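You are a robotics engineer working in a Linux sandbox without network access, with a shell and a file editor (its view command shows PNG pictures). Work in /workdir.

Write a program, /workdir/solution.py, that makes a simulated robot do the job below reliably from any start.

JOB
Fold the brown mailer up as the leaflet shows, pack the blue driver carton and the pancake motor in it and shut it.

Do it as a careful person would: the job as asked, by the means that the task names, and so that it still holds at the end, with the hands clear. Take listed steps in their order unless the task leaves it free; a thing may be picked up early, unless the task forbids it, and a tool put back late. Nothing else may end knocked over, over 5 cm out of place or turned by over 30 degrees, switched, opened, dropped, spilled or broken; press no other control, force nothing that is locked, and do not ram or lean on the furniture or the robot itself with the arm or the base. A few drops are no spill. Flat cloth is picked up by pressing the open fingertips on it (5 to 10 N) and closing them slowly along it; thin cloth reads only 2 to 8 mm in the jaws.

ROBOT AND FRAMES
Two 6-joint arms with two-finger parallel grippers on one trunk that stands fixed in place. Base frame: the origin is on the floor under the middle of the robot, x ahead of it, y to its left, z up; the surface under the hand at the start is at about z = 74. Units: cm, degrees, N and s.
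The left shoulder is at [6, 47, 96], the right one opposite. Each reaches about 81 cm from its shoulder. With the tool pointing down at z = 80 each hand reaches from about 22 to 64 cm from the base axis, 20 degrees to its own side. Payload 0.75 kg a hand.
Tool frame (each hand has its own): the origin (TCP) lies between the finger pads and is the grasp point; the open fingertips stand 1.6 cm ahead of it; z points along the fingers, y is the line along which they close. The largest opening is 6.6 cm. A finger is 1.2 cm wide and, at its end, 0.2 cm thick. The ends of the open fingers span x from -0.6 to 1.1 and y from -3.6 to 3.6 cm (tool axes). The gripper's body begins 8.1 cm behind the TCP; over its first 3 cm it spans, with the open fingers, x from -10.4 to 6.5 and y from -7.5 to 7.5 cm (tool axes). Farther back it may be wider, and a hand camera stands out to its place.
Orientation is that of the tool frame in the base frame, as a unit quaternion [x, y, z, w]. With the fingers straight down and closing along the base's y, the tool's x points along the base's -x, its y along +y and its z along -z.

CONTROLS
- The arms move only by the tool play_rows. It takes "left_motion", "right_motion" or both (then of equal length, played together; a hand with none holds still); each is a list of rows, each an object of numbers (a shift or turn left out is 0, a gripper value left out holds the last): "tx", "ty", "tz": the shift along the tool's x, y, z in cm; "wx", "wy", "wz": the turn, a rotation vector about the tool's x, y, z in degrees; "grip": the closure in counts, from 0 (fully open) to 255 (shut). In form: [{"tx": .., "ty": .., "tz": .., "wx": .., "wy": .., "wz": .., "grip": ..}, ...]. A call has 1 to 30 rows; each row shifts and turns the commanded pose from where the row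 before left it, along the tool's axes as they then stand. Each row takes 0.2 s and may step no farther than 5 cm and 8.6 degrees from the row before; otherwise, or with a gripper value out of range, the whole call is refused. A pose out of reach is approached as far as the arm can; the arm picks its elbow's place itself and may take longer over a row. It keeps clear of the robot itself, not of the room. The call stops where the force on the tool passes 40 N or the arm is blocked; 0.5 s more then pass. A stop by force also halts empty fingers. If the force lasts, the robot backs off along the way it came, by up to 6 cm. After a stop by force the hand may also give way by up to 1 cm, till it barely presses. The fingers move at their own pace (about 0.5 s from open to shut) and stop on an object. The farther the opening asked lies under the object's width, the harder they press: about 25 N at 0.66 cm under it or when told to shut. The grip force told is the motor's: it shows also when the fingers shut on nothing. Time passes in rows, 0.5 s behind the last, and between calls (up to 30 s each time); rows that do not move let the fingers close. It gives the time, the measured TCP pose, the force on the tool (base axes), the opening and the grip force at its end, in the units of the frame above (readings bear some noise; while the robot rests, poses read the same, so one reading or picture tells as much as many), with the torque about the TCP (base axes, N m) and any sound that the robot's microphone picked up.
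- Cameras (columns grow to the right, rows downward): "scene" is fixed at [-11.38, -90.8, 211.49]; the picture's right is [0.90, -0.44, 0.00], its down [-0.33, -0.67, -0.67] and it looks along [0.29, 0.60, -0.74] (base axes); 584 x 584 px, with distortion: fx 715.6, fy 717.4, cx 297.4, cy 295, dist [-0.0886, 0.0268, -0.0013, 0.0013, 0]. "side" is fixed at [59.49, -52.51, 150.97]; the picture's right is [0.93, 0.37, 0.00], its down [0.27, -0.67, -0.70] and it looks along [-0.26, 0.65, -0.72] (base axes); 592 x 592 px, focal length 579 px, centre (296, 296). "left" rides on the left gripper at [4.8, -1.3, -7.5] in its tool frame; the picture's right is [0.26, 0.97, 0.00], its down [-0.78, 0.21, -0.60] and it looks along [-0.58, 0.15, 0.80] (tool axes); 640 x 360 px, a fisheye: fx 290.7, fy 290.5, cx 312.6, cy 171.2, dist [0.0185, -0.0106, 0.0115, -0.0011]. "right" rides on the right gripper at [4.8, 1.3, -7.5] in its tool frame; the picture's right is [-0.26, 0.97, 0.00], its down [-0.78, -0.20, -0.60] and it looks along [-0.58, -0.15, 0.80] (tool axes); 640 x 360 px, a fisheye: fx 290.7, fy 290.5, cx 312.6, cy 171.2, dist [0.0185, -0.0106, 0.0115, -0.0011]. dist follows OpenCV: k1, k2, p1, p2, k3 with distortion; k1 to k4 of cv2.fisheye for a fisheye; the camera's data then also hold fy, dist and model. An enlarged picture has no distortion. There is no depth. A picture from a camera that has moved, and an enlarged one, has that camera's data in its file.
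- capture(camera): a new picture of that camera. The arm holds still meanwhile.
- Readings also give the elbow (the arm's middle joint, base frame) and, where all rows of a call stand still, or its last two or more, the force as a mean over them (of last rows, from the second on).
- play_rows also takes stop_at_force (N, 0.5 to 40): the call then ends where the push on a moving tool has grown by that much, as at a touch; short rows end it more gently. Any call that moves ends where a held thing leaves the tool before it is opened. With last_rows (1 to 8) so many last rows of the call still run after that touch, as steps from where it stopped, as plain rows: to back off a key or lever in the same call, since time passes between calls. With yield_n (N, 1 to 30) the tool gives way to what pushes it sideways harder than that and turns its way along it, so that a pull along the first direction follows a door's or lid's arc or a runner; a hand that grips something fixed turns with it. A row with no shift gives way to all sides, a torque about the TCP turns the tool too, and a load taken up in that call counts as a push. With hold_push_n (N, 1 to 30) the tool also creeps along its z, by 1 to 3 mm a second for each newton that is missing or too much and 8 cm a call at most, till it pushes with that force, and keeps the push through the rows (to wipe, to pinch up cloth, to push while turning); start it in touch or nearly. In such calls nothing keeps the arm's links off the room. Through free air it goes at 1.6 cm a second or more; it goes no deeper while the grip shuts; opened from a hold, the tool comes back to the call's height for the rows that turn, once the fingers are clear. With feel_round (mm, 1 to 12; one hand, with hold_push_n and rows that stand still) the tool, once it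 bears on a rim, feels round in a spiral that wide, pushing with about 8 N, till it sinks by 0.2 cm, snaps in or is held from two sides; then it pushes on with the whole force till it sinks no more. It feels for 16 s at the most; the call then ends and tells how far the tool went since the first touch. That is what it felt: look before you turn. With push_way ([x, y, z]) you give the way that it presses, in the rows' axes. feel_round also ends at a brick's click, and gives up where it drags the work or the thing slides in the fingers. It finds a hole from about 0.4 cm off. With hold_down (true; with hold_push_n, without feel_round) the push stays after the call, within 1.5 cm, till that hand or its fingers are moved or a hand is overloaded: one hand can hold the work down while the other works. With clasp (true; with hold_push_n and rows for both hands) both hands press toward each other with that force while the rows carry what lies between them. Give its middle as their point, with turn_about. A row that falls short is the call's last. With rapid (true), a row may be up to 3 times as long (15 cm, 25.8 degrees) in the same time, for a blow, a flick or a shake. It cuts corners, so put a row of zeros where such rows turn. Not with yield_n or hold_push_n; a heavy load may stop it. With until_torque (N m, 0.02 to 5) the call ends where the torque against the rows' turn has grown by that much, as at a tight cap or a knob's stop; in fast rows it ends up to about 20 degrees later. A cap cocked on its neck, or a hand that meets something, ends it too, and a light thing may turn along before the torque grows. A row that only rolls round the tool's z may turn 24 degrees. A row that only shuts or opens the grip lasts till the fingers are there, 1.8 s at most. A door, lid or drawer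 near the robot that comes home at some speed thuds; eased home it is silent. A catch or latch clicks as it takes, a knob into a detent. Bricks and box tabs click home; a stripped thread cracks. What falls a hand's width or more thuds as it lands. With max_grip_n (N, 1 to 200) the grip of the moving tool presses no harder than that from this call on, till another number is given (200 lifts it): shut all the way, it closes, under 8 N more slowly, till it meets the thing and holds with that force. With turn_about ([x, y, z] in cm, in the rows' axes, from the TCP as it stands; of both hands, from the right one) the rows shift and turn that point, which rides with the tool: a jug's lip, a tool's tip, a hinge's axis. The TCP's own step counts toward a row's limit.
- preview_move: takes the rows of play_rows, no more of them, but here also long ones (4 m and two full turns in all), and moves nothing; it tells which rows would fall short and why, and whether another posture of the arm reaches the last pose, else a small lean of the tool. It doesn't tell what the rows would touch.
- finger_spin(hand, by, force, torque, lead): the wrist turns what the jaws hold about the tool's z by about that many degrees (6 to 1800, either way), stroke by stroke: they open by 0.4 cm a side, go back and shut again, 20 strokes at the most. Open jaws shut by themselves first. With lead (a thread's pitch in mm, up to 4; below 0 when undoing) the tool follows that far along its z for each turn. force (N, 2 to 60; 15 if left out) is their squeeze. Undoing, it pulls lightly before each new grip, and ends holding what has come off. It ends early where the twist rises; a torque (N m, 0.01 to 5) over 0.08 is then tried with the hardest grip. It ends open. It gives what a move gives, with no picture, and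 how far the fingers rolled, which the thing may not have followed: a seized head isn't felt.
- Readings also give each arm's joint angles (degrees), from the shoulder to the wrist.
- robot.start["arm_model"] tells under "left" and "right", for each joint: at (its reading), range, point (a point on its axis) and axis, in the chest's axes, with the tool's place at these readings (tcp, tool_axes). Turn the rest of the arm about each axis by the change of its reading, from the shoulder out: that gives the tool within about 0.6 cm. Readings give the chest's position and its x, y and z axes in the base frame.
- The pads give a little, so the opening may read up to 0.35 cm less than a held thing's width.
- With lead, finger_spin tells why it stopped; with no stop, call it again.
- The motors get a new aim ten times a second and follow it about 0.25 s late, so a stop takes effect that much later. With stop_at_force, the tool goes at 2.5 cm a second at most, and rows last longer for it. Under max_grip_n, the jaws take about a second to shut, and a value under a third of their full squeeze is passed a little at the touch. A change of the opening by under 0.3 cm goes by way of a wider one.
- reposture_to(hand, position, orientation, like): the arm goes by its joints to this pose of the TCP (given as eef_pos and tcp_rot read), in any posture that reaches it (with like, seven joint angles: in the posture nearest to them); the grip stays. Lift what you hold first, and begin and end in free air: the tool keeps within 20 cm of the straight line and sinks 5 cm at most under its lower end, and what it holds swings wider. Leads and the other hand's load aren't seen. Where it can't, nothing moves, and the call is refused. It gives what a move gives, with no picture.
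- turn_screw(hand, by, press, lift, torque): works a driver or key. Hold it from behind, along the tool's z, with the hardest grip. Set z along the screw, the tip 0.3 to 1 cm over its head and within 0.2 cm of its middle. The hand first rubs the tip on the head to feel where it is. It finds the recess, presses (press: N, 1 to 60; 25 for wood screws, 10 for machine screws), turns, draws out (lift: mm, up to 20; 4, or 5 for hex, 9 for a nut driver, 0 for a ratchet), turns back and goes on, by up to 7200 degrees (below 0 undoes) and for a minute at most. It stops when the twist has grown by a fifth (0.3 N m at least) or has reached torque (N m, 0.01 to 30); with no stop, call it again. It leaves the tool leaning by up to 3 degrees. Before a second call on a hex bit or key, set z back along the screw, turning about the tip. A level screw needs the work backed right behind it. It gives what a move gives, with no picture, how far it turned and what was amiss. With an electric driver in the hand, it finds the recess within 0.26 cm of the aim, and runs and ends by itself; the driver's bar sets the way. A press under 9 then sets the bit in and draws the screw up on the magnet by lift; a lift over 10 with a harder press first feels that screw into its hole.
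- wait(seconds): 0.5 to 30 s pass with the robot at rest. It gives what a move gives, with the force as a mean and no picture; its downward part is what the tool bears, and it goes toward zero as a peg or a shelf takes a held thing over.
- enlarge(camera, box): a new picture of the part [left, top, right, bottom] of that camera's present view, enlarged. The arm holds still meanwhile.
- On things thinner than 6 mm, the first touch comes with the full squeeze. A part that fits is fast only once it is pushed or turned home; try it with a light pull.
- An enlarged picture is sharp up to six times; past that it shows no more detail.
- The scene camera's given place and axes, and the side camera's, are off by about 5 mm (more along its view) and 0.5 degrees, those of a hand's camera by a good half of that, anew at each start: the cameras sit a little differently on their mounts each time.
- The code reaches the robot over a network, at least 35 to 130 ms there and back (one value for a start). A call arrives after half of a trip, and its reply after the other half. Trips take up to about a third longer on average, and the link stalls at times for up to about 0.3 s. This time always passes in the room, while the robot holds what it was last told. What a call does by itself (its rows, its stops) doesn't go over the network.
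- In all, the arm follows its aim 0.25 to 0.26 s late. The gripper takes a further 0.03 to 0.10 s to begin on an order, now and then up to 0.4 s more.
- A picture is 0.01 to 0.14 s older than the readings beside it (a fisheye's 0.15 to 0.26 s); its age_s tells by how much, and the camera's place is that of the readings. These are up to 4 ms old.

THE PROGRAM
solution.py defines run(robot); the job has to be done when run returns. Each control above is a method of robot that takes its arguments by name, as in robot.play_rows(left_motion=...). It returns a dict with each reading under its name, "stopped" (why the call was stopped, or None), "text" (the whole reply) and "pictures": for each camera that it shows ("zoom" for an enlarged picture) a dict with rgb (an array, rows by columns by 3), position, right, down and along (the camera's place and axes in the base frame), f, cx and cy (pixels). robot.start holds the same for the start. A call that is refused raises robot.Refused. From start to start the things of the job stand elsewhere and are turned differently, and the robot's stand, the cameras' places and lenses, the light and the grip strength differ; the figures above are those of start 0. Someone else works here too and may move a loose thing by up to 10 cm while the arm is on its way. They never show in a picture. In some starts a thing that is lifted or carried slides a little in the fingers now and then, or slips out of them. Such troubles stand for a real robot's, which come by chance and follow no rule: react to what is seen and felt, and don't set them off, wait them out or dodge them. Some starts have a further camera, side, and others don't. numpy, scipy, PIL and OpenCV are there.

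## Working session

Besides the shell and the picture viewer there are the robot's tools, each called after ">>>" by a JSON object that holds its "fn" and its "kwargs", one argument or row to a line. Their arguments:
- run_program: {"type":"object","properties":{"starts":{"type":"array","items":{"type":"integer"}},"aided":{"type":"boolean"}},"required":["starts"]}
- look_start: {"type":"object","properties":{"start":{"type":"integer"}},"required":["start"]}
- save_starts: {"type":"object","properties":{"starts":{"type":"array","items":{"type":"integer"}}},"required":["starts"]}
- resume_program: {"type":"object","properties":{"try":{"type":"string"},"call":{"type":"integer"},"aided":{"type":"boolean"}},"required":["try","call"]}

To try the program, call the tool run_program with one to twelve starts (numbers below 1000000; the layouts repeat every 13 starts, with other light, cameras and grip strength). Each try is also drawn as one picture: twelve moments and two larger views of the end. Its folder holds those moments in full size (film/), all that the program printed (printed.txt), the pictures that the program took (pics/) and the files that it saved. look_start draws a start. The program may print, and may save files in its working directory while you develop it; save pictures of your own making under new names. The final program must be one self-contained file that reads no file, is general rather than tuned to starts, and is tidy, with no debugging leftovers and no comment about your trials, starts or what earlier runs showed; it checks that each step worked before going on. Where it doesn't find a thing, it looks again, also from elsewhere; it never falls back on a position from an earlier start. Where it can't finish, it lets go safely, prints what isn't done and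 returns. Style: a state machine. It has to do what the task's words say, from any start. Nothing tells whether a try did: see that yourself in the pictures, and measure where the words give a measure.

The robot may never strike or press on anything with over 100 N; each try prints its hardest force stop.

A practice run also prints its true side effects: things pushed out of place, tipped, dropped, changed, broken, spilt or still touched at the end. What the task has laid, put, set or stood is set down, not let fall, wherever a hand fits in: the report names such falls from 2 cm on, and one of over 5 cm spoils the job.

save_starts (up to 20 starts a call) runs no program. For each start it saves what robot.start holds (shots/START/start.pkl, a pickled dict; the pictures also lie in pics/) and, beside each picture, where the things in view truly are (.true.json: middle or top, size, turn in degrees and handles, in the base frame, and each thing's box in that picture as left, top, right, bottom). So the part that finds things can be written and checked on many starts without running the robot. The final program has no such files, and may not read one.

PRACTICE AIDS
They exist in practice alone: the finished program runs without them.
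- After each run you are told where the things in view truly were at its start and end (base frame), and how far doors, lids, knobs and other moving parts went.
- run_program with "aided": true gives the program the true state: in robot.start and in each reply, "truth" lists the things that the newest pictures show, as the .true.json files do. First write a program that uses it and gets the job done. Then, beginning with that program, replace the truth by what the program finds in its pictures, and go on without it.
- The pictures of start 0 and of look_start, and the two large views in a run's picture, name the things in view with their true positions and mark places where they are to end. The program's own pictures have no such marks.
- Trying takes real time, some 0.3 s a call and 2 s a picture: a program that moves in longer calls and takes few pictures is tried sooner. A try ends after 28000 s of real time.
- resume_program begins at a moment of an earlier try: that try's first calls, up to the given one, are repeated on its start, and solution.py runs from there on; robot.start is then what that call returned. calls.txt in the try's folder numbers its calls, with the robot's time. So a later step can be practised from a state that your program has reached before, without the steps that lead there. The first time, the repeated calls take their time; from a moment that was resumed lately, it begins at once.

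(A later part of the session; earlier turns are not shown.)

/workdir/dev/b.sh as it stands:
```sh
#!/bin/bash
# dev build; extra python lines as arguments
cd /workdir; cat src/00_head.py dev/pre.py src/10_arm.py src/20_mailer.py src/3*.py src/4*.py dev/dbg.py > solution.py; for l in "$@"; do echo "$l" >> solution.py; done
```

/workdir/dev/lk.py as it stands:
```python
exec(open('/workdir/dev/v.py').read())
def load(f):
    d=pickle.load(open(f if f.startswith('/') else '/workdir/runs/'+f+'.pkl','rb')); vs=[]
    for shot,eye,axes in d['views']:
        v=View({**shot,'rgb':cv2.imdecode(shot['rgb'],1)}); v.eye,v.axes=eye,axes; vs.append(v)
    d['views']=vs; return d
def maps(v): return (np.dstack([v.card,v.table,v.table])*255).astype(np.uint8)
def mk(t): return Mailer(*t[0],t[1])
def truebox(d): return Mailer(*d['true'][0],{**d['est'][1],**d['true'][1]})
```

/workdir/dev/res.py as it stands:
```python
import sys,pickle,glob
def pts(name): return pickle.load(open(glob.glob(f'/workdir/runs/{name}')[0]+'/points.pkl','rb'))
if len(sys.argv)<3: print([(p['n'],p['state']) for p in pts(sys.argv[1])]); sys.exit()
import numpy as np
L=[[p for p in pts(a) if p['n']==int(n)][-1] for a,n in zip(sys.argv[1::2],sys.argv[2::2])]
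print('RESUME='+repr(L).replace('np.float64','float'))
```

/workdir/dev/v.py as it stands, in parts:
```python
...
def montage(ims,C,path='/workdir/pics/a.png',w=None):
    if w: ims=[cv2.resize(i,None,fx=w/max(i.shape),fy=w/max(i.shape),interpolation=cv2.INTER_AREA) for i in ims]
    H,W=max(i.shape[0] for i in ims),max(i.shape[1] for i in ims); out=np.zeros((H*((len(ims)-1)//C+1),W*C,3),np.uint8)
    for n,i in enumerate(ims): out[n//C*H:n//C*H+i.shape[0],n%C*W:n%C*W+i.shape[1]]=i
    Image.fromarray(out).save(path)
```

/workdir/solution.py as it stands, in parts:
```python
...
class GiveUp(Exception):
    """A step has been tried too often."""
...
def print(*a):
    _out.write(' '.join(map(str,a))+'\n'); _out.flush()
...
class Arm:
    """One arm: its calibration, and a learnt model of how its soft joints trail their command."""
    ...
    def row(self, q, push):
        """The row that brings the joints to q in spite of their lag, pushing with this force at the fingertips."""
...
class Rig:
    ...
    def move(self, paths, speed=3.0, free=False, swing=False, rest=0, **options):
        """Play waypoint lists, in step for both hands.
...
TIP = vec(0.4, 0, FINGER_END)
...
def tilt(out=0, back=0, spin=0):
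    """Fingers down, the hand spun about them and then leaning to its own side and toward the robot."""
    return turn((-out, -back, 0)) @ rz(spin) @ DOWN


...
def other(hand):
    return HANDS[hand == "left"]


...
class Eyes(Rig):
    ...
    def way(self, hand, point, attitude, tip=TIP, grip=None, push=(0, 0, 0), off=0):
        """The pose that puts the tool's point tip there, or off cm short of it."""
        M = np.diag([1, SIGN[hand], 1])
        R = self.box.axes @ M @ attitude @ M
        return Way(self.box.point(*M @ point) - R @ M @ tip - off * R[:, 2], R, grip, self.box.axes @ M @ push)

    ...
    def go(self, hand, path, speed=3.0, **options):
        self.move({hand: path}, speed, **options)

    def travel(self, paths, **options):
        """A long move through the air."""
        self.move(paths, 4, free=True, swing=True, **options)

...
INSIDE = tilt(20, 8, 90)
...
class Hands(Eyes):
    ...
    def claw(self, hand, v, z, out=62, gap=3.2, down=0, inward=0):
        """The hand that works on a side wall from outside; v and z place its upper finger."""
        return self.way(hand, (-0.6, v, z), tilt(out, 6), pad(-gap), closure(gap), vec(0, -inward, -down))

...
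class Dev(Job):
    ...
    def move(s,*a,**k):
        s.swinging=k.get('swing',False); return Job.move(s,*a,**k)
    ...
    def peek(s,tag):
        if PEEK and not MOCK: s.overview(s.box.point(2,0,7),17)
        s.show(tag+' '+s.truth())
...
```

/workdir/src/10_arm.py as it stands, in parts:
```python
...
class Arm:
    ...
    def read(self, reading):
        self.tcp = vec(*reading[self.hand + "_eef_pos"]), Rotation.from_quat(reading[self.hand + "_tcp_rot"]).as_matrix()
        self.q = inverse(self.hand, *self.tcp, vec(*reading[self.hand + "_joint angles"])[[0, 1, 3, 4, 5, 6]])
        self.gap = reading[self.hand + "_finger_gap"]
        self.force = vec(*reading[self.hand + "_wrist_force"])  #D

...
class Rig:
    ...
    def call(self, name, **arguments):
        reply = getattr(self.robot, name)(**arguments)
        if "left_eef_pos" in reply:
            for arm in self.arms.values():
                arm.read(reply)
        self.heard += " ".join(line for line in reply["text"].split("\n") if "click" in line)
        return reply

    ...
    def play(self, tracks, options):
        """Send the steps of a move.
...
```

>>> {"fn": "resume_program", "kwargs": {
  "try": "105_start62",
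  "call": 246,
  "aided": true
}}

```text
start 62: the program ran to its end; ended at 574 s after 35 calls; force stops 0; side effects: spares box right side is still touched; spares box right roll is still touched; spares box right inner is still touched; picture: runs/106_start62/film.png
truly, at the start (base frame, cm): brown mailer middle [31.0, 8.4, 74.1], turned -83.0 degrees; blue driver carton middle [25.1, 45.2, 74.9], turned -5.0 degrees; brown mailer inside top [31.4, 8.5, 74.3], turned -83.0 degrees; pancake motor middle [30.9, -25.5, 74.9], turned -61.0 degrees; brown mailer right outer wall middle [32.5, -4.5, 74.1], turned to -0.0 degrees (shut 90.0, open 0.0); brown mailer right front ear middle [23.5, -4.6, 74.1], turned to -0.0 degrees (shut 90.0, open 0.0); brown mailer right wall top middle [32.9, -7.9, 74.1], turned to 0.0 degrees (shut 90.0, open 0.0); brown mailer right inner wall middle [33.3, -11.4, 74.1], turned to 0.0 degrees (shut 90.0, open 0.0); brown mailer left inner wall middle [28.7, 28.2, 74.1], turned to 0.0 degrees (shut 90.0, open 0.0); brown mailer front wall middle [22.0, 7.4, 74.1], turned to 0.0 degrees (shut 90.0, open 0.0); brown mailer right back ear middle [41.3, -2.6, 74.1], turned to 0.0 degrees (shut 90.0, open 0.0); brown mailer left wall top middle [29.1, 24.8, 74.1], turned to 0.0 degrees (shut 90.0, open 0.0); brown mailer left outer wall middle [29.5, 21.3, 74.1], turned to -0.0 degrees (shut 90.0, open 0.0); brown mailer left back ear middle [38.4, 21.5, 74.1], turned to 0.0 degrees (shut 90.0, open 0.0); brown mailer back wall middle [40.0, 9.5, 74.1], turned to -0.0 degrees (shut 90.0, open 0.0); brown mailer left front ear middle [20.7, 19.4, 74.1], turned to -0.0 degrees (shut 90.0, open 0.0)
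truly, at the end (base frame, cm): brown mailer middle [36.9, 0.5, 74.3], turned -90.0 degrees; blue driver carton middle [25.1, 45.2, 74.9], turned -5.0 degrees; brown mailer inside top [37.3, 0.5, 74.4], turned -90.0 degrees; pancake motor middle [46.7, -33.7, 74.9], turned -65.0 degrees; brown mailer right wall top middle [36.9, -9.1, 80.7], turned to 47.4 degrees (shut 90.0, open 0.0); brown mailer right inner wall middle [36.9, -8.5, 77.8], turned to 125.6 degrees (shut 90.0, open 0.0); brown mailer right outer wall middle [36.9, -9.4, 77.3], turned to 90.4 degrees (shut 90.0, open 0.0); brown mailer right front ear middle [33.3, -9.1, 77.4], turned to 89.9 degrees (shut 90.0, open 0.0); brown mailer front wall middle [30.7, 0.4, 77.4], turned to 85.2 degrees (shut 90.0, open 0.0); brown mailer right lid wing middle [43.2, -10.7, 86.2], turned to 1.4 degrees (shut 90.0, open 0.0); brown mailer back wall middle [43.0, 0.4, 77.4], turned to 85.4 degrees (shut 90.0, open 0.0); brown mailer lid middle [43.3, 0.3, 86.3], turned to 4.6 degrees (shut 90.0, open 0.0); brown mailer left front ear middle [33.3, 10.1, 77.6], turned to 85.5 degrees (shut 90.0, open 0.0); brown mailer left back ear middle [40.4, 10.1, 77.6], turned to 87.3 degrees (shut 90.0, open 0.0); brown mailer tuck flap middle [43.3, 0.2, 94.8], turned to 0.6 degrees (shut 90.0, open 0.0); brown mailer left outer wall middle [36.9, 13.5, 74.4], turned to 0.1 degrees (shut 90.0, open 0.0)
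truly, parts that move: brown mailer right outer wall turns from 90 (shut) to 0 (open) degrees: -0 at the start, -0.1 to 90.9 on the way, 90.4 at the end; brown mailer right front ear turns from 90 (shut) to 0 (open) degrees: -0 at the start, -32.9 to 153.6 on the way, 89.9 at the end; brown mailer right wall top turns from 90 (shut) to 0 (open) degrees: 0 at the start, -0.2 to 47.4 on the way, 47.4 at the end; brown mailer right inner wall turns from 90 (shut) to 0 (open) degrees: 0 at the start, 0 to 129.1 on the way, 125.6 at the end; brown mailer left inner wall turns from 90 (shut) to 0 (open) degrees: 0 at the start, 0 to 0.4 on the way, 0.1 at the end; brown mailer front wall turns from 90 (shut) to 0 (open) degrees: 0 at the start, 0 to 148.3 on the way, 85.2 at the end; brown mailer right back ear turns from 90 (shut) to 0 (open) degrees: 0 at the start, -23.2 to 153 on the way, 90 at the end; brown mailer left wall top turns from 90 (shut) to 0 (open) degrees: 0 at the start, -0.3 to 0 on the way, -0.2 at the end
```

```bash
cd /workdir && cat runs/106_start62/out.txt | cut -c1-300; ls runs/106_start62/pics | grep png | tr '\n' ' '; python3 - <<'E'
exec(open('/workdir/dev/lk.py').read())
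fs=sorted(glob.glob('/workdir/runs/106_start62/pics/*.png'))[-21:]
ims=[np.array(Image.open(f).convert('RGB')) for f in fs]
ims=[i[60:420] if i.shape[0]>400 else i for i in ims]
montage(ims[:15],3)
E
```

```text
[4 546s 3r] LOOK1 [36.5   0.36  1.04] d[ 0.01 -0.    0.  ] err[ 0.01 -0.    0.  ] fit 380/432/0 F=86 B=87
--- rolling the right wall 1
[11 561s] up [36.69  0.37  2.03] t0 Rt=18 Ro=91 Ri=44 Rfe=94 Rbe=97 Lfe=86 F=85 Lbe=87 B=86 lid=5 | l e=[ 0.27 -0.09  0.17] F=[-1  2 21] | r e=[ 0.5  -0.17  0.47] F=[ 2  0 11]
[15 565s] above [36.79  0.37  2.03] t0 Rt=24 Ro=88 Ri=50 Rfe=89 lid=5 F=85 B=86 Lfe=86 Lbe=87 | l e=[-0.06 -0.11  0.08] F=[-5  9  1] | r e=[ 0.53 -0.41  0.24] F=[ 2  0 10]
[19 567s] step0 [36.69  0.37  1.03] t0 Rt=25 Ri=86 Ro=90 Rfe=90 F=85 B=85 lid=5 Lfe=86 Lbe=87 | l e=[-0.12 -0.08 -0.3 ] F=[ 2 -2  5] | r e=[ 0.12 -0.41 -0.38] F=[3 1 5]
[23 569s] step1 [36.69  0.37  1.03] t0 Rt=28 Ro=90 Ri=103 Rfe=90 F=85 B=85 lid=5 Lfe=86 Lbe=87 | l e=[-0.25  0.12 -0.33] F=[-4  6  4] | r e=[ 0.07 -0.28 -0.41] F=[-3 -3 10]
[27 571s] step2 [36.69  0.37  1.03] t0 Rt=24 Ro=90 Ri=129 Rfe=90 Rbe=90 F=85 B=85 lid=5 Lfe=86 Lbe=87 | l e=[-0.2  -0.08 -0.21] F=[-5  9  5] | r e=[-0.02 -0.17 -0.49] F=[4 0 4]
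[31 572s] step3 [36.79  0.27  1.03] t1 Rt=37 Ro=90 Ri=129 Rfe=90 Rbe=90 F=85 B=85 lid=5 Lfe=86 Lbe=87 | l e=[ 0.01  0.24 -0.41] F=[-6 16  5] | r e=[-0.07 -0.26 -0.56] F=[ 2 -4  7]
[35 574s] step4 [36.89  0.17  0.03] t1 Rt=47 Ri=126 Ro=90 Rfe=90 F=85 B=85 lid=5 Lfe=86 Lbe=87 | l e=[ 0.41  0.42 -0.39] F=[-6 20  4] | r e=[-0.08 -0.28 -0.55] F=[ 0 -7  6]
GAVE UP until 573.9 39
289_right.png 290_scene.png 292_zoom.png 293_right.png 298_left.png 299_right.png 300_zoom.png 302_left.png 303_right.png 304_zoom.png 306_left.png 307_right.png 308_zoom.png 310_left.png 311_right.png 312_zoom.png 314_left.png 315_right.png 316_zoom.png 318_left.png 319_right.png 320_zoom.png 322_left.png 323_right.png 324_zoom.png 
```

View /workdir/pics/a.png

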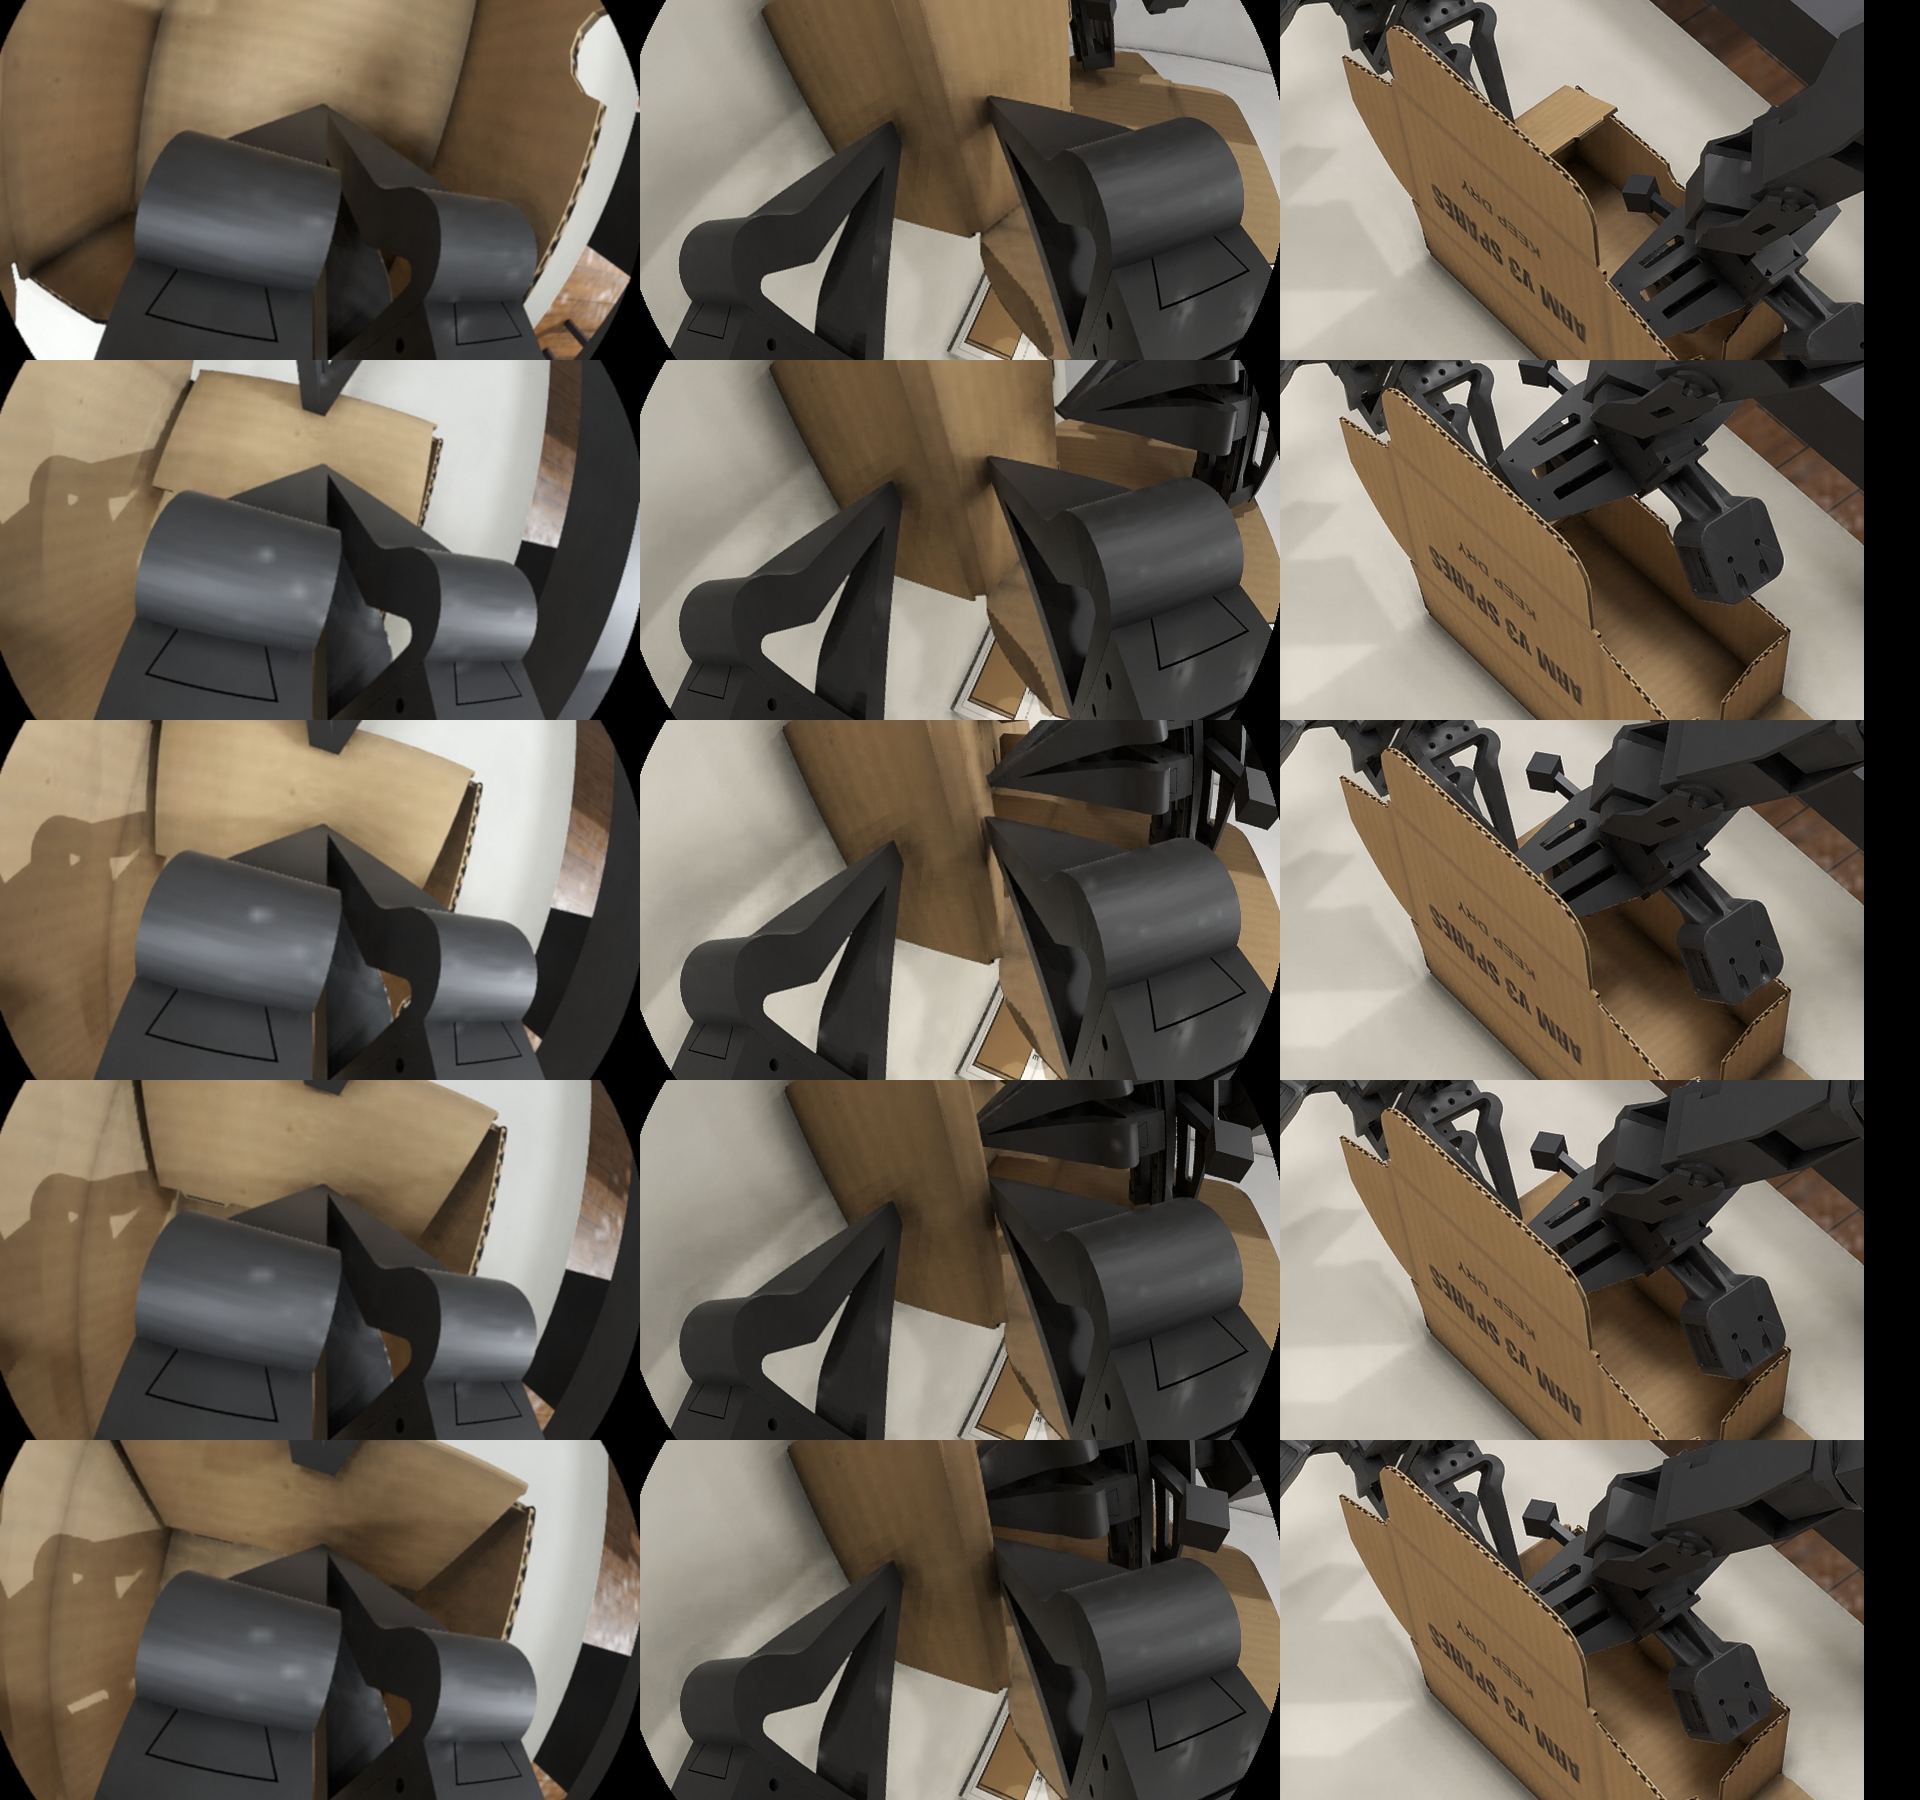

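```bash
cd /workdir && sed -n 245,256p runs/105_start62/calls.txt; cat > dev/p_snap.py <<'E'
def run(robot):
    seen={}
    for r in (robot.capture(camera='left'),robot.capture(camera='right'),robot.enlarge(camera='scene',box=[200,220,380,400])):
        for t in r.get('truth',[]): seen[t['name']]=t
    for n,t in seen.items(): print(n,t.get('now'),t['centre'] if n=='brown mailer' else '',t.get('yaw') if n=='brown mailer' else '',t.get('tilt') if n=='brown mailer' else '')
E
cp dev/p_snap.py solution.py
```

```text
245 545.3 s enlarge
246 545.4 s capture
247 550.0 s play_rows
248 551.9 s play_rows
249 558.5 s play_rows
250 559.6 s play_rows
251 562.8 s play_rows
252 569.2 s play_rows
253 571.4 s play_rows
254 573.0 s play_rows
255 574.3 s play_rows
256 578.5 s play_rows
```

>>> {"fn": "resume_program", "kwargs": {
  "try": "105_start62",
  "call": 252,
  "aided": true
}}

```text
start 62: the program ran to its end; ended at 569 s after 3 calls; force stops 0; side effects: spares box right side is still touched; spares box right roll is still touched; spares box right inner is still touched; picture: runs/107_start62/film.png
truly, at the start (base frame, cm): brown mailer middle [31.0, 8.4, 74.1], turned -83.0 degrees; blue driver carton middle [25.1, 45.2, 74.9], turned -5.0 degrees; brown mailer inside top [31.4, 8.5, 74.3], turned -83.0 degrees; pancake motor middle [30.9, -25.5, 74.9], turned -61.0 degrees; brown mailer right outer wall middle [32.5, -4.5, 74.1], turned to -0.0 degrees (shut 90.0, open 0.0); brown mailer right front ear middle [23.5, -4.6, 74.1], turned to -0.0 degrees (shut 90.0, open 0.0); brown mailer right wall top middle [32.9, -7.9, 74.1], turned to 0.0 degrees (shut 90.0, open 0.0); brown mailer right inner wall middle [33.3, -11.4, 74.1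], turned to 0.0 degrees (shut 90.0, open 0.0); brown mailer left inner wall middle [28.7, 28.2, 74.1], turned to 0.0 degrees (shut 90.0, open 0.0); brown mailer front wall middle [22.0, 7.4, 74.1], turned to 0.0 degrees (shut 90.0, open 0.0); brown mailer right back ear middle [41.3, -2.6, 74.1], turned to 0.0 degrees (shut 90.0, open 0.0); brown mailer left wall top middle [29.1, 24.8, 74.1], turned to 0.0 degrees (shut 90.0, open 0.0); brown mailer left outer wall middle [29.5, 21.3, 74.1], turned to -0.0 degrees (shut 90.0, open 0.0); brown mailer left back ear middle [38.4, 21.5, 74.1], turned to 0.0 degrees (shut 90.0, open 0.0); brown mailer back wall middle [40.0, 9.5, 74.1], turned to -0.0 degrees (shut 90.0, open 0.0); brown mailer left front ear middle [20.7, 19.4, 74.1], turned to -0.0 degrees (shut 90.0, open 0.0)
truly, at the end (base frame, cm): brown mailer middle [37.4, -0.2, 74.1], turned -89.0 degrees; blue driver carton middle [25.1, 45.2, 74.9], turned -5.0 degrees; brown mailer inside top [37.8, -0.2, 74.3], turned -89.0 degrees; pancake motor middle [46.7, -33.7, 74.9], turned -65.0 degrees; brown mailer right wall top middle [37.6, -9.7, 80.5], turned to 82.2 degrees (shut 90.0, open 0.0); brown mailer right outer wall middle [37.6, -10.1, 77.3], turned to 89.8 degrees (shut 90.0, open 0.0); brown mailer right inner wall middle [37.6, -8.6, 77.5], turned to 84.0 degrees (shut 90.0, open 0.0); brown mailer right front ear middle [34.1, -9.8, 77.4], turned to 89.5 degrees (shut 90.0, open 0.0); brown mailer right back ear middle [41.1, -9.6, 77.4], turned to 89.5 degrees (shut 90.0, open 0.0); brown mailer front wall middle [31.2, -0.4, 77.3], turned to 85.2 degrees (shut 90.0, open 0.0); brown mailer right lid wing middle [44.1, -11.1, 86.2], turned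 to 1.4 degrees (shut 90.0, open 0.0); brown mailer back wall middle [43.5, -0.1, 77.3], turned to 84.9 degrees (shut 90.0, open 0.0); brown mailer lid middle [43.9, -0.1, 86.2], turned to 4.0 degrees (shut 90.0, open 0.0); brown mailer left front ear middle [33.6, 9.4, 77.4], turned to 85.5 degrees (shut 90.0, open 0.0); brown mailer left back ear middle [40.7, 9.5, 77.4], turned to 87.3 degrees (shut 90.0, open 0.0); brown mailer left outer wall middle [37.0, 12.8, 74.2], turned to 0.1 degrees (shut 90.0, open 0.0)
truly, parts that move: brown mailer right outer wall turns from 90 (shut) to 0 (open) degrees: -0 at the start, -0 to 90.8 on the way, 89.8 at the end; brown mailer right front ear turns from 90 (shut) to 0 (open) degrees: -0 at the start, -0 to 100.3 on the way, 89.5 at the end; brown mailer right wall top turns from 90 (shut) to 0 (open) degrees: 0 at the start, 0 to 86.4 on the way, 82.2 at the end; brown mailer right inner wall turns from 90 (shut) to 0 (open) degrees: 0 at the start, 0 to 84 on the way, 84 at the end; brown mailer left inner wall turns from 90 (shut) to 0 (open) degrees: 0 at the start, 0 to 0.1 on the way, 0.1 at the end; brown mailer front wall turns from 90 (shut) to 0 (open) degrees: 0 at the start, 0 to 86.5 on the way, 85.2 at the end; brown mailer right back ear turns from 90 (shut) to 0 (open) degrees: 0 at the start, 0 to 99.4 on the way, 89.5 at the end; brown mailer left wall top turns from 90 (shut) to 0 (open) degrees: 0 at the start, -0.2 to 0 on the way, -0.2 at the end
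brown mailer None [37.4, -0.2, 74.1] -89.0 0
blue driver carton None   
brown mailer inside None   
pancake motor None   
brown mailer right wall top 83.1   
brown mailer right outer wall 89.6   
brown mailer right inner wall 83.1   
brown mailer right front ear 89.5   
brown mailer right back ear 89.5   
brown mailer front wall 85.2   
brown mailer right lid wing 1.4   
brown mailer back wall 84.9   
brown mailer lid 4.0   
brown mailer left front ear 85.5   
brown mailer left back ear 87.3   
brown mailer left outer wall 0.1
```

>>> {"fn": "resume_program", "kwargs": {
  "try": "105_start62",
  "call": 251,
  "aided": true
}}

```text
start 62: the program ran to its end; ended at 563 s after 3 calls; force stops 0; side effects: spares box right inner is still touched; picture: runs/108_start62/film.png
truly, at the start (base frame, cm): brown mailer middle [31.0, 8.4, 74.1], turned -83.0 degrees; blue driver carton middle [25.1, 45.2, 74.9], turned -5.0 degrees; brown mailer inside top [31.4, 8.5, 74.3], turned -83.0 degrees; pancake motor middle [30.9, -25.5, 74.9], turned -61.0 degrees; brown mailer right outer wall middle [32.5, -4.5, 74.1], turned to -0.0 degrees (shut 90.0, open 0.0); brown mailer right front ear middle [23.5, -4.6, 74.1], turned to -0.0 degrees (shut 90.0, open 0.0); brown mailer right wall top middle [32.9, -7.9, 74.1], turned to 0.0 degrees (shut 90.0, open 0.0); brown mailer right inner wall middle [33.3, -11.4, 74.1], turned to 0.0 degrees (shut 90.0, open 0.0); brown mailer left inner wall middle [28.7, 28.2, 74.1], turned to 0.0 degrees (shut 90.0, open 0.0); brown mailer front wall middle [22.0, 7.4, 74.1], turned to 0.0 degrees (shut 90.0, open 0.0); brown mailer right back ear middle [41.3, -2.6, 74.1], turned to 0.0 degrees (shut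 90.0, open 0.0); brown mailer left wall top middle [29.1, 24.8, 74.1], turned to 0.0 degrees (shut 90.0, open 0.0); brown mailer left outer wall middle [29.5, 21.3, 74.1], turned to -0.0 degrees (shut 90.0, open 0.0); brown mailer left back ear middle [38.4, 21.5, 74.1], turned to 0.0 degrees (shut 90.0, open 0.0); brown mailer back wall middle [40.0, 9.5, 74.1], turned to -0.0 degrees (shut 90.0, open 0.0); brown mailer left front ear middle [20.7, 19.4, 74.1], turned to -0.0 degrees (shut 90.0, open 0.0)
truly, at the end (base frame, cm): brown mailer middle [36.7, 0.7, 74.1], turned -89.0 degrees; blue driver carton middle [25.1, 45.2, 74.9], turned -5.0 degrees; brown mailer inside top [37.1, 0.7, 74.3], turned -89.0 degrees; pancake motor middle [46.7, -33.7, 74.9], turned -65.0 degrees; brown mailer right wall top middle [36.9, -9.1, 80.8], turned to 28.1 degrees (shut 90.0, open 0.0); brown mailer right outer wall middle [36.9, -9.2, 77.3], turned to 88.7 degrees (shut 90.0, open 0.0); brown mailer right inner wall middle [36.9, -6.0, 81.9], turned to 46.5 degrees (shut 90.0, open 0.0); brown mailer right front ear middle [33.4, -8.9, 77.4], turned to 89.3 degrees (shut 90.0, open 0.0); brown mailer right back ear middle [40.4, -8.8, 77.4], turned to 89.3 degrees (shut 90.0, open 0.0); brown mailer right lid wing middle [43.3, -10.2, 86.2], turned to 1.5 degrees (shut 90.0, open 0.0); brown mailer lid middle [43.1, 0.8, 86.2], turned to 4.7 degrees (shut 90.0, open 0.0); brown mailer front wall middle [30.6, 0.6, 77.3], turned to 85.2 degrees (shut 90.0, open 0.0); brown mailer back wall middle [42.9, 0.8, 77.3], turned to 85.3 degrees (shut 90.0, open 0.0); brown mailer tuck flap middle [43.1, 0.8, 94.7], turned to 0.6 degrees (shut 90.0, open 0.0); brown mailer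 left front ear middle [33.0, 10.3, 77.4], turned to 85.5 degrees (shut 90.0, open 0.0); brown mailer left back ear middle [40.1, 10.4, 77.4], turned to 87.4 degrees (shut 90.0, open 0.0)
truly, parts that move: brown mailer right outer wall turns from 90 (shut) to 0 (open) degrees: -0 at the start, -0 to 90.8 on the way, 88.7 at the end; brown mailer right front ear turns from 90 (shut) to 0 (open) degrees: -0 at the start, -0 to 100.3 on the way, 89.3 at the end; brown mailer right wall top turns from 90 (shut) to 0 (open) degrees: 0 at the start, 0 to 28.1 on the way, 28.1 at the end; brown mailer right inner wall turns from 90 (shut) to 0 (open) degrees: 0 at the start, 0 to 46.5 on the way, 46.5 at the end; brown mailer left inner wall turns from 90 (shut) to 0 (open) degrees: 0 at the start, 0 to 0.1 on the way, 0.1 at the end; brown mailer front wall turns from 90 (shut) to 0 (open) degrees: 0 at the start, 0 to 86.5 on the way, 85.2 at the end; brown mailer right back ear turns from 90 (shut) to 0 (open) degrees: 0 at the start, 0 to 99.4 on the way, 89.3 at the end; brown mailer left wall top turns from 90 (shut) to 0 (open) degrees: 0 at the start, -0.2 to 0 on the way, -0.2 at the end
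brown mailer None [36.7, 0.7, 74.1] -89.0 0
blue driver carton None   
brown mailer inside None   
pancake motor None   
brown mailer right wall top 28.1   
brown mailer right outer wall 88.6   
brown mailer right inner wall 46.5   
brown mailer right front ear 89.3   
brown mailer right back ear 89.3   
brown mailer right lid wing 1.5   
brown mailer lid 4.7   
brown mailer front wall 85.2   
brown mailer back wall 85.3   
brown mailer tuck flap 0.6   
brown mailer left front ear 85.5   
brown mailer left back ear 87.4
```

```bash
cd /workdir && cp dev/final_104.py solution.py; python3 - <<'E'
exec(open('/workdir/dev/lk.py').read())
fs=sorted(glob.glob('/workdir/runs/108_start62/pics/*.png'))[-3:]+sorted(glob.glob('/workdir/runs/107_start62/pics/*.png'))[-3:]
ims=[np.array(Image.open(f).convert('RGB')) for f in fs]
montage(ims,3)
E
```

```text
(no output)
```

View /workdir/pics/a.png

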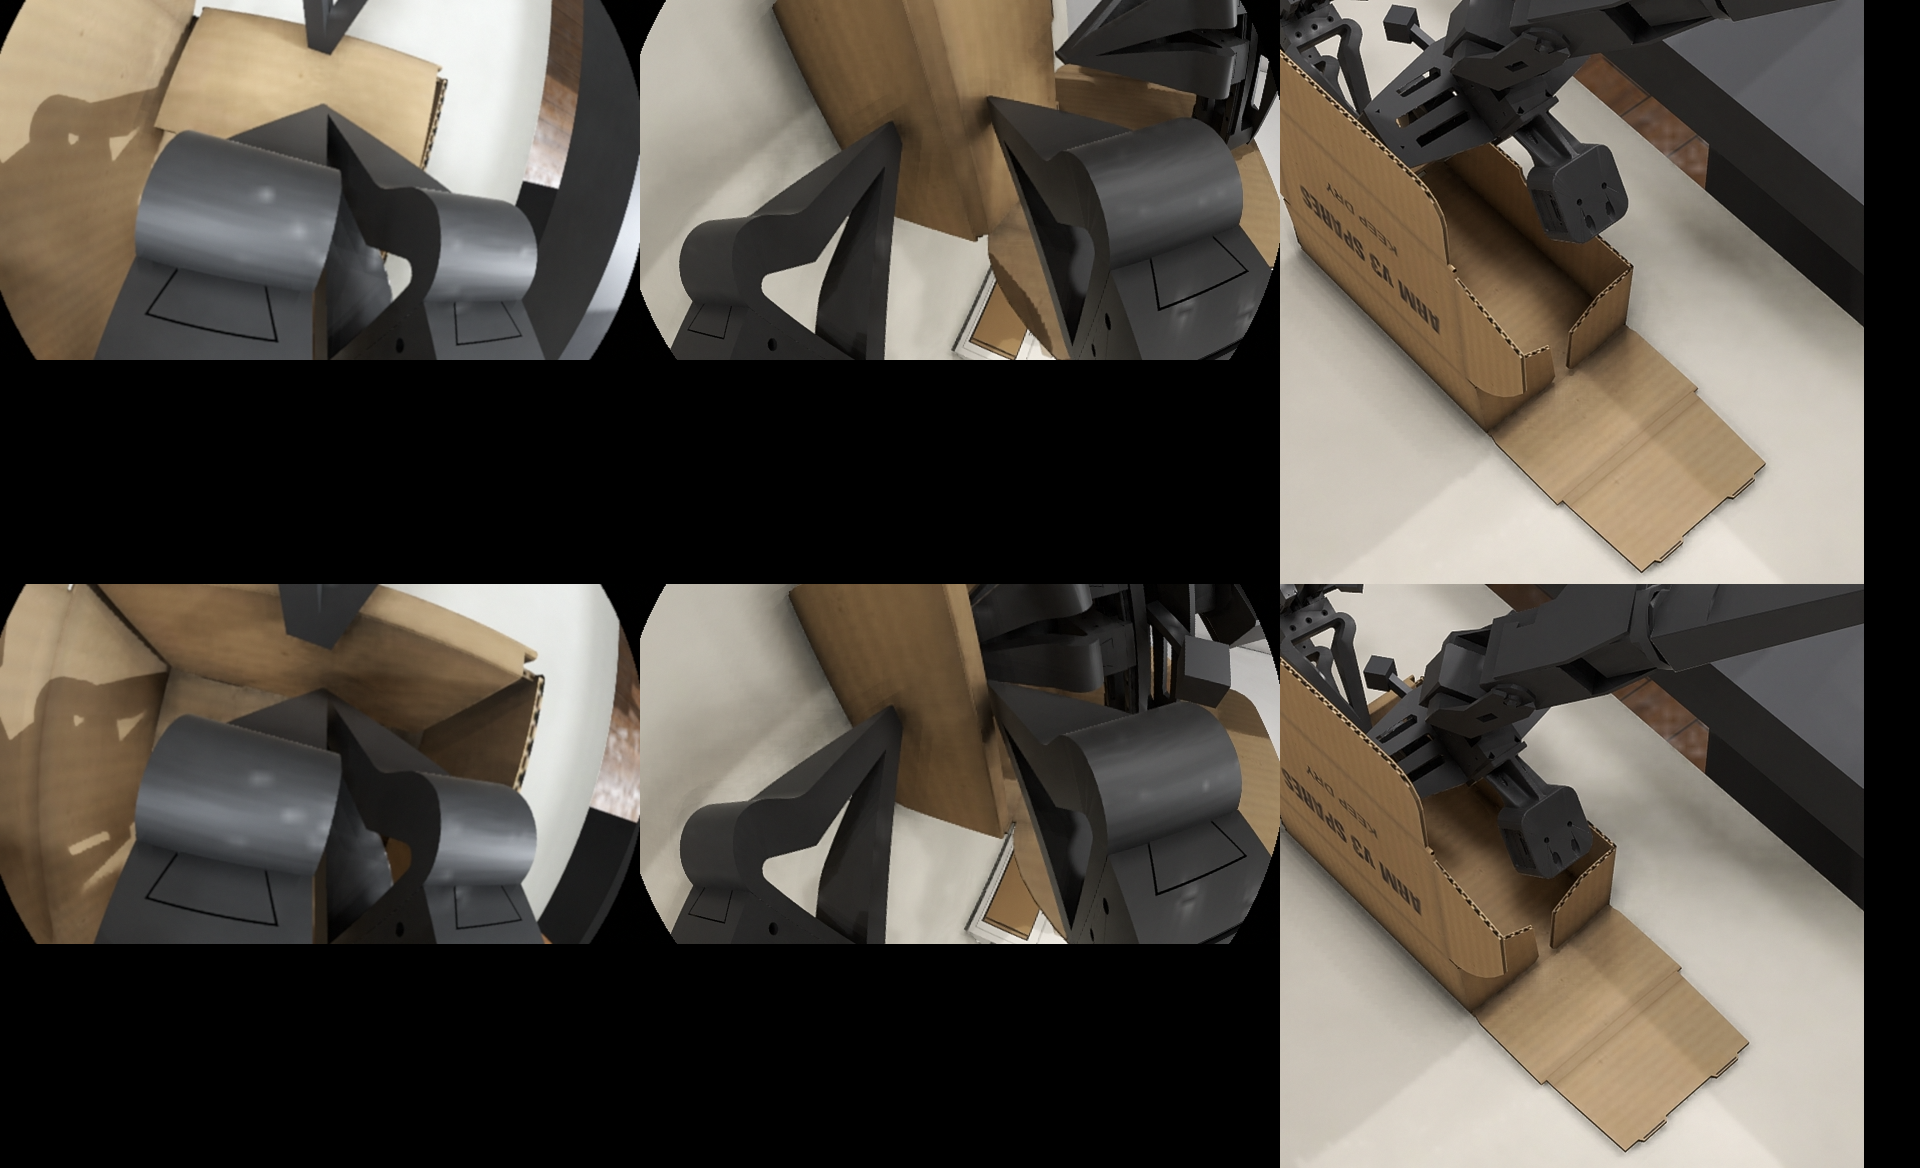

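```bash
cd /workdir; grep -h -E '\] up \[' runs/{9[0-9],10[0-2]}_*/out.txt runs/09[0-9]_*/out.txt 2>/dev/null | python3 -c "
import sys,re
o=[]
for l in sys.stdin:
    for s in 'RL':
        m={k:int(v) for k,v in re.findall(r' '+s+r'([oti])=(\d+)',l)}
        if len(m)==3 and m['t']<80: o.append(f\"{s}{m['t']}/{m['i']}\")
print(' '.join(sorted(o)))"
cat > dev/p_roll.py <<'E'
Dev.look=lambda s,*a:None
def roll_side(self, hand):
    roller = other(hand)
    def outside(*pose, **push): return self.claw(hand, *pose, **push)
    def inside(v, z, outward=0, down=0):
        return self.way(roller, (-0.9, -v, z), tilt(29, 9, 90), TIP + (0.5, 0, 0), push=(0, -outward, -down))
    def pk(t): self.peek(t)
    learn=Arm.learn
    def dry(on):
        if on:
            self.play=lambda tracks,o:[self.arms[h].row(q,push) for h,t in tracks.items() for q,push,g in t]; Arm.learn=lambda *a:None
        else: del self.play; Arm.learn=learn
    dry(True)
    before = outside(24.3, 1.3, 50, 0)
    under = (21.7, 0.9, 50), (20.4, 2.2, 50), (18.7, 1.4, 50), (17.4, 3.6, 55), (15.9, 5.9, 58)
    rising = [outside(v, z, out, 0) for v, z, out in under] + [outside(13.3, 7.9), outside(10, 9), outside(7.6, 8.6)]
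    self.travel({hand: outside(26, 10, 50, 0)})
    self.go(hand, before, 2, free=True)
    self.go(hand, rising + [outside(8.2, 7.3, down=5)], 0.8)
    self.holder = None
    self.go(roller, [self.way(roller, (-1.2, 3.3, z), INSIDE) for z in (0.6, 4)] + [inside(0, 10), inside(6.2, 9.8)], 2, free=True)
    exec(BODY,{**globals(),**locals()})
    raise GiveUp('until')
Dev.roll_side=roll_side
E
cat > dev/pr.sh <<'E'
#!/bin/bash
cd /workdir; sh dev/b.sh "$(python3 dev/res.py 105_start62 246)" "STRICT=True"; cat dev/p_roll.py >> solution.py; { echo 'BODY="""'; cat; echo '"""'; } >> solution.py
E
bash dev/pr.sh <<'E'
dry(False)
self.move({hand: [outside(8.2, 7.3, down=5),outside(8.2, 7.3, down=5), outside(8.2, 7, down=8), outside(8.3, 6.9, down=8, inward=2)],
           roller: [inside(4.8,9.4),inside(5.2, 6.9, 0, 3), inside(6.1, 4.9, 1, 3), inside(7.4, 3.4, 2, 3)]}, 0.4)
pk('step2')
E
```

```text
L15/53 L15/57 L16/62 L17/57 L17/57 R14/51 R14/55 R15/50 R15/53 R15/53 R15/55 R38/72
```

>>> {"fn": "resume_program", "kwargs": {
  "try": "105_start62",
  "call": 251,
  "aided": true
}}

```text
start 62: the program ran to its end; ended at 568 s after 3 calls; force stops 0; side effects: spares box right side is still touched; spares box right inner is still touched; picture: runs/109_start62/film.png
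truly, at the start (base frame, cm): brown mailer middle [31.0, 8.4, 74.1], turned -83.0 degrees; blue driver carton middle [25.1, 45.2, 74.9], turned -5.0 degrees; brown mailer inside top [31.4, 8.5, 74.3], turned -83.0 degrees; pancake motor middle [30.9, -25.5, 74.9], turned -61.0 degrees; brown mailer right outer wall middle [32.5, -4.5, 74.1], turned to -0.0 degrees (shut 90.0, open 0.0); brown mailer right front ear middle [23.5, -4.6, 74.1], turned to -0.0 degrees (shut 90.0, open 0.0); brown mailer right wall top middle [32.9, -7.9, 74.1], turned to 0.0 degrees (shut 90.0, open 0.0); brown mailer right inner wall middle [33.3, -11.4, 74.1], turned to 0.0 degrees (shut 90.0, open 0.0); brown mailer left inner wall middle [28.7, 28.2, 74.1], turned to 0.0 degrees (shut 90.0, open 0.0); brown mailer front wall middle [22.0, 7.4, 74.1], turned to 0.0 degrees (shut 90.0, open 0.0); brown mailer right back ear middle [41.3, -2.6, 74.1], turned to 0.0 degrees (shut 90.0, open 0.0); brown mailer left wall top middle [29.1, 24.8, 74.1], turned to 0.0 degrees (shut 90.0, open 0.0); brown mailer left outer wall middle [29.5, 21.3, 74.1], turned to -0.0 degrees (shut 90.0, open 0.0); brown mailer left back ear middle [38.4, 21.5, 74.1], turned to 0.0 degrees (shut 90.0, open 0.0); brown mailer back wall middle [40.0, 9.5, 74.1], turned to -0.0 degrees (shut 90.0, open 0.0); brown mailer left front ear middle [20.7, 19.4, 74.1], turned to -0.0 degrees (shut 90.0, open 0.0)
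truly, at the end (base frame, cm): brown mailer middle [36.7, 0.6, 74.5], turned -90.0 degrees; blue driver carton middle [25.1, 45.2, 74.9], turned -5.0 degrees; brown mailer inside top [37.1, 0.6, 74.6], turned -90.0 degrees; pancake motor middle [46.7, -33.7, 74.9], turned -65.0 degrees; brown mailer right wall top middle [36.8, -9.4, 80.7], turned to 31.6 degrees (shut 90.0, open 0.0); brown mailer right outer wall middle [36.8, -9.4, 77.3], turned to 88.7 degrees (shut 90.0, open 0.0); brown mailer right inner wall middle [36.8, -7.7, 78.4], turned to 120.3 degrees (shut 90.0, open 0.0); brown mailer right front ear middle [33.3, -9.1, 77.4], turned to 89.4 degrees (shut 90.0, open 0.0); brown mailer right back ear middle [40.4, -9.0, 77.4], turned to 89.4 degrees (shut 90.0, open 0.0); brown mailer front wall middle [30.6, 0.4, 77.6], turned to 85.2 degrees (shut 90.0, open 0.0); brown mailer right lid wing middle [43.2, -10.8, 86.2], turned to 1.5 degrees (shut 90.0, open 0.0); brown mailer back wall middle [42.9, 0.5, 77.6], turned to 85.2 degrees (shut 90.0, open 0.0); brown mailer lid middle [43.2, 0.2, 86.5], turned to 4.6 degrees (shut 90.0, open 0.0); brown mailer left front ear middle [33.1, 10.1, 78.0], turned to 85.5 degrees (shut 90.0, open 0.0); brown mailer left back ear middle [40.2, 10.1, 78.0], turned to 87.3 degrees (shut 90.0, open 0.0); brown mailer left outer wall middle [36.6, 13.6, 74.9], turned to 0.2 degrees (shut 90.0, open 0.0)
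truly, parts that move: brown mailer right outer wall turns from 90 (shut) to 0 (open) degrees: -0 at the start, -0 to 88.7 on the way, 88.7 at the end; brown mailer right front ear turns from 90 (shut) to 0 (open) degrees: -0 at the start, -0 to 89.4 on the way, 89.4 at the end; brown mailer right wall top turns from 90 (shut) to 0 (open) degrees: 0 at the start, 0 to 31.6 on the way, 31.6 at the end; brown mailer right inner wall turns from 90 (shut) to 0 (open) degrees: 0 at the start, 0 to 120.3 on the way, 120.3 at the end; brown mailer left inner wall turns from 90 (shut) to 0 (open) degrees: 0 at the start, 0 to 0 on the way, 0 at the end; brown mailer front wall turns from 90 (shut) to 0 (open) degrees: 0 at the start, 0 to 85.2 on the way, 85.2 at the end; brown mailer right back ear turns from 90 (shut) to 0 (open) degrees: 0 at the start, 0 to 89.4 on the way, 89.4 at the end; brown mailer left wall top turns from 90 (shut) to 0 (open) degrees: 0 at the start, 0 to 0 on the way, 0 at the end
```

```bash
cd /workdir && for d in runs/103_* runs/105_*; do echo -n "${d#*start}: "; grep -A7 -e '^--- creasing the .* flap' $d/out.txt | grep LOOK | grep -o '[RL]i=[0-9]*' | tr '\n' ' '; done; echo
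bash dev/pr.sh <<'E'
def first30(tracks,o):
    [self.arms[h].row(q,push) for h,t in tracks.items() for q,push,g in t[:30]]
    dry(False); self.play({h:t[30:] for h,t in tracks.items()},o)
self.play=first30
self.move({hand: [outside(8.2, 7.3, down=5), outside(8.2, 7, down=8), outside(8.3, 6.9, down=8, inward=2),
                  outside(8.3, 6.9, down=8, inward=5), outside(8.3, 6.9, down=5, inward=8)],
           roller: [inside(6.2, 6.5, 0, 3), inside(6.3, 4.8, 1, 3), inside(7.2, 3.1, 2, 3),
                    inside(8.3, 2.1, 5, 3), inside(9, 1.5, 8, 3)]}, 0.4, rest=3)
self.move({hand: outside(8.3, 6.9, down=3, inward=5), roller: inside(9, 0.75, 6, 15)}, 0.3, rest=3)
pk('rolled')
self.go(hand, [outside(8.6, 7.8), outside(11, 9), outside(11, 9, gap=0)], 1.5)
pk('off')
self.go(hand, self.claw(hand, 8.6, 8, 58, 0), 1.5, free=True)
self.go(hand, [self.claw(hand, 8.6, 6.8, 58, 0, d) for d in (10,25)], 0.4, rest=10)
pk('pressed')
self.call('capture',camera='left')
E
```

```text
36: Ri=22 Li=22 37: Ri=22 Li=22 38: Ri=24 Li=24 39: Ri=22 Li=24 40: Ri=22 Li=23 41: Ri=24 Li=23 42: Ri=22 Li=23 43: Ri=20 Li=23 44: Ri=2 Ri=21 Li=22 45: Ri=22 Li=21 46: Ri=22 Li=23 47: Ri=25 Li=25 57: Ri=23 Li=23 60: Ri=23 Li=24 61: Ri=24 Li=23 62: Ri=20 63: Ri=24 Li=23 64: Ri=24 Li=23 65: Ri=22 Li=22 66: Ri=25 Li=24 67: Ri=25 Li=23 68: Ri=22 Li=20 69: Ri=22 Li=26 70: Ri=21 Li=21 
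```

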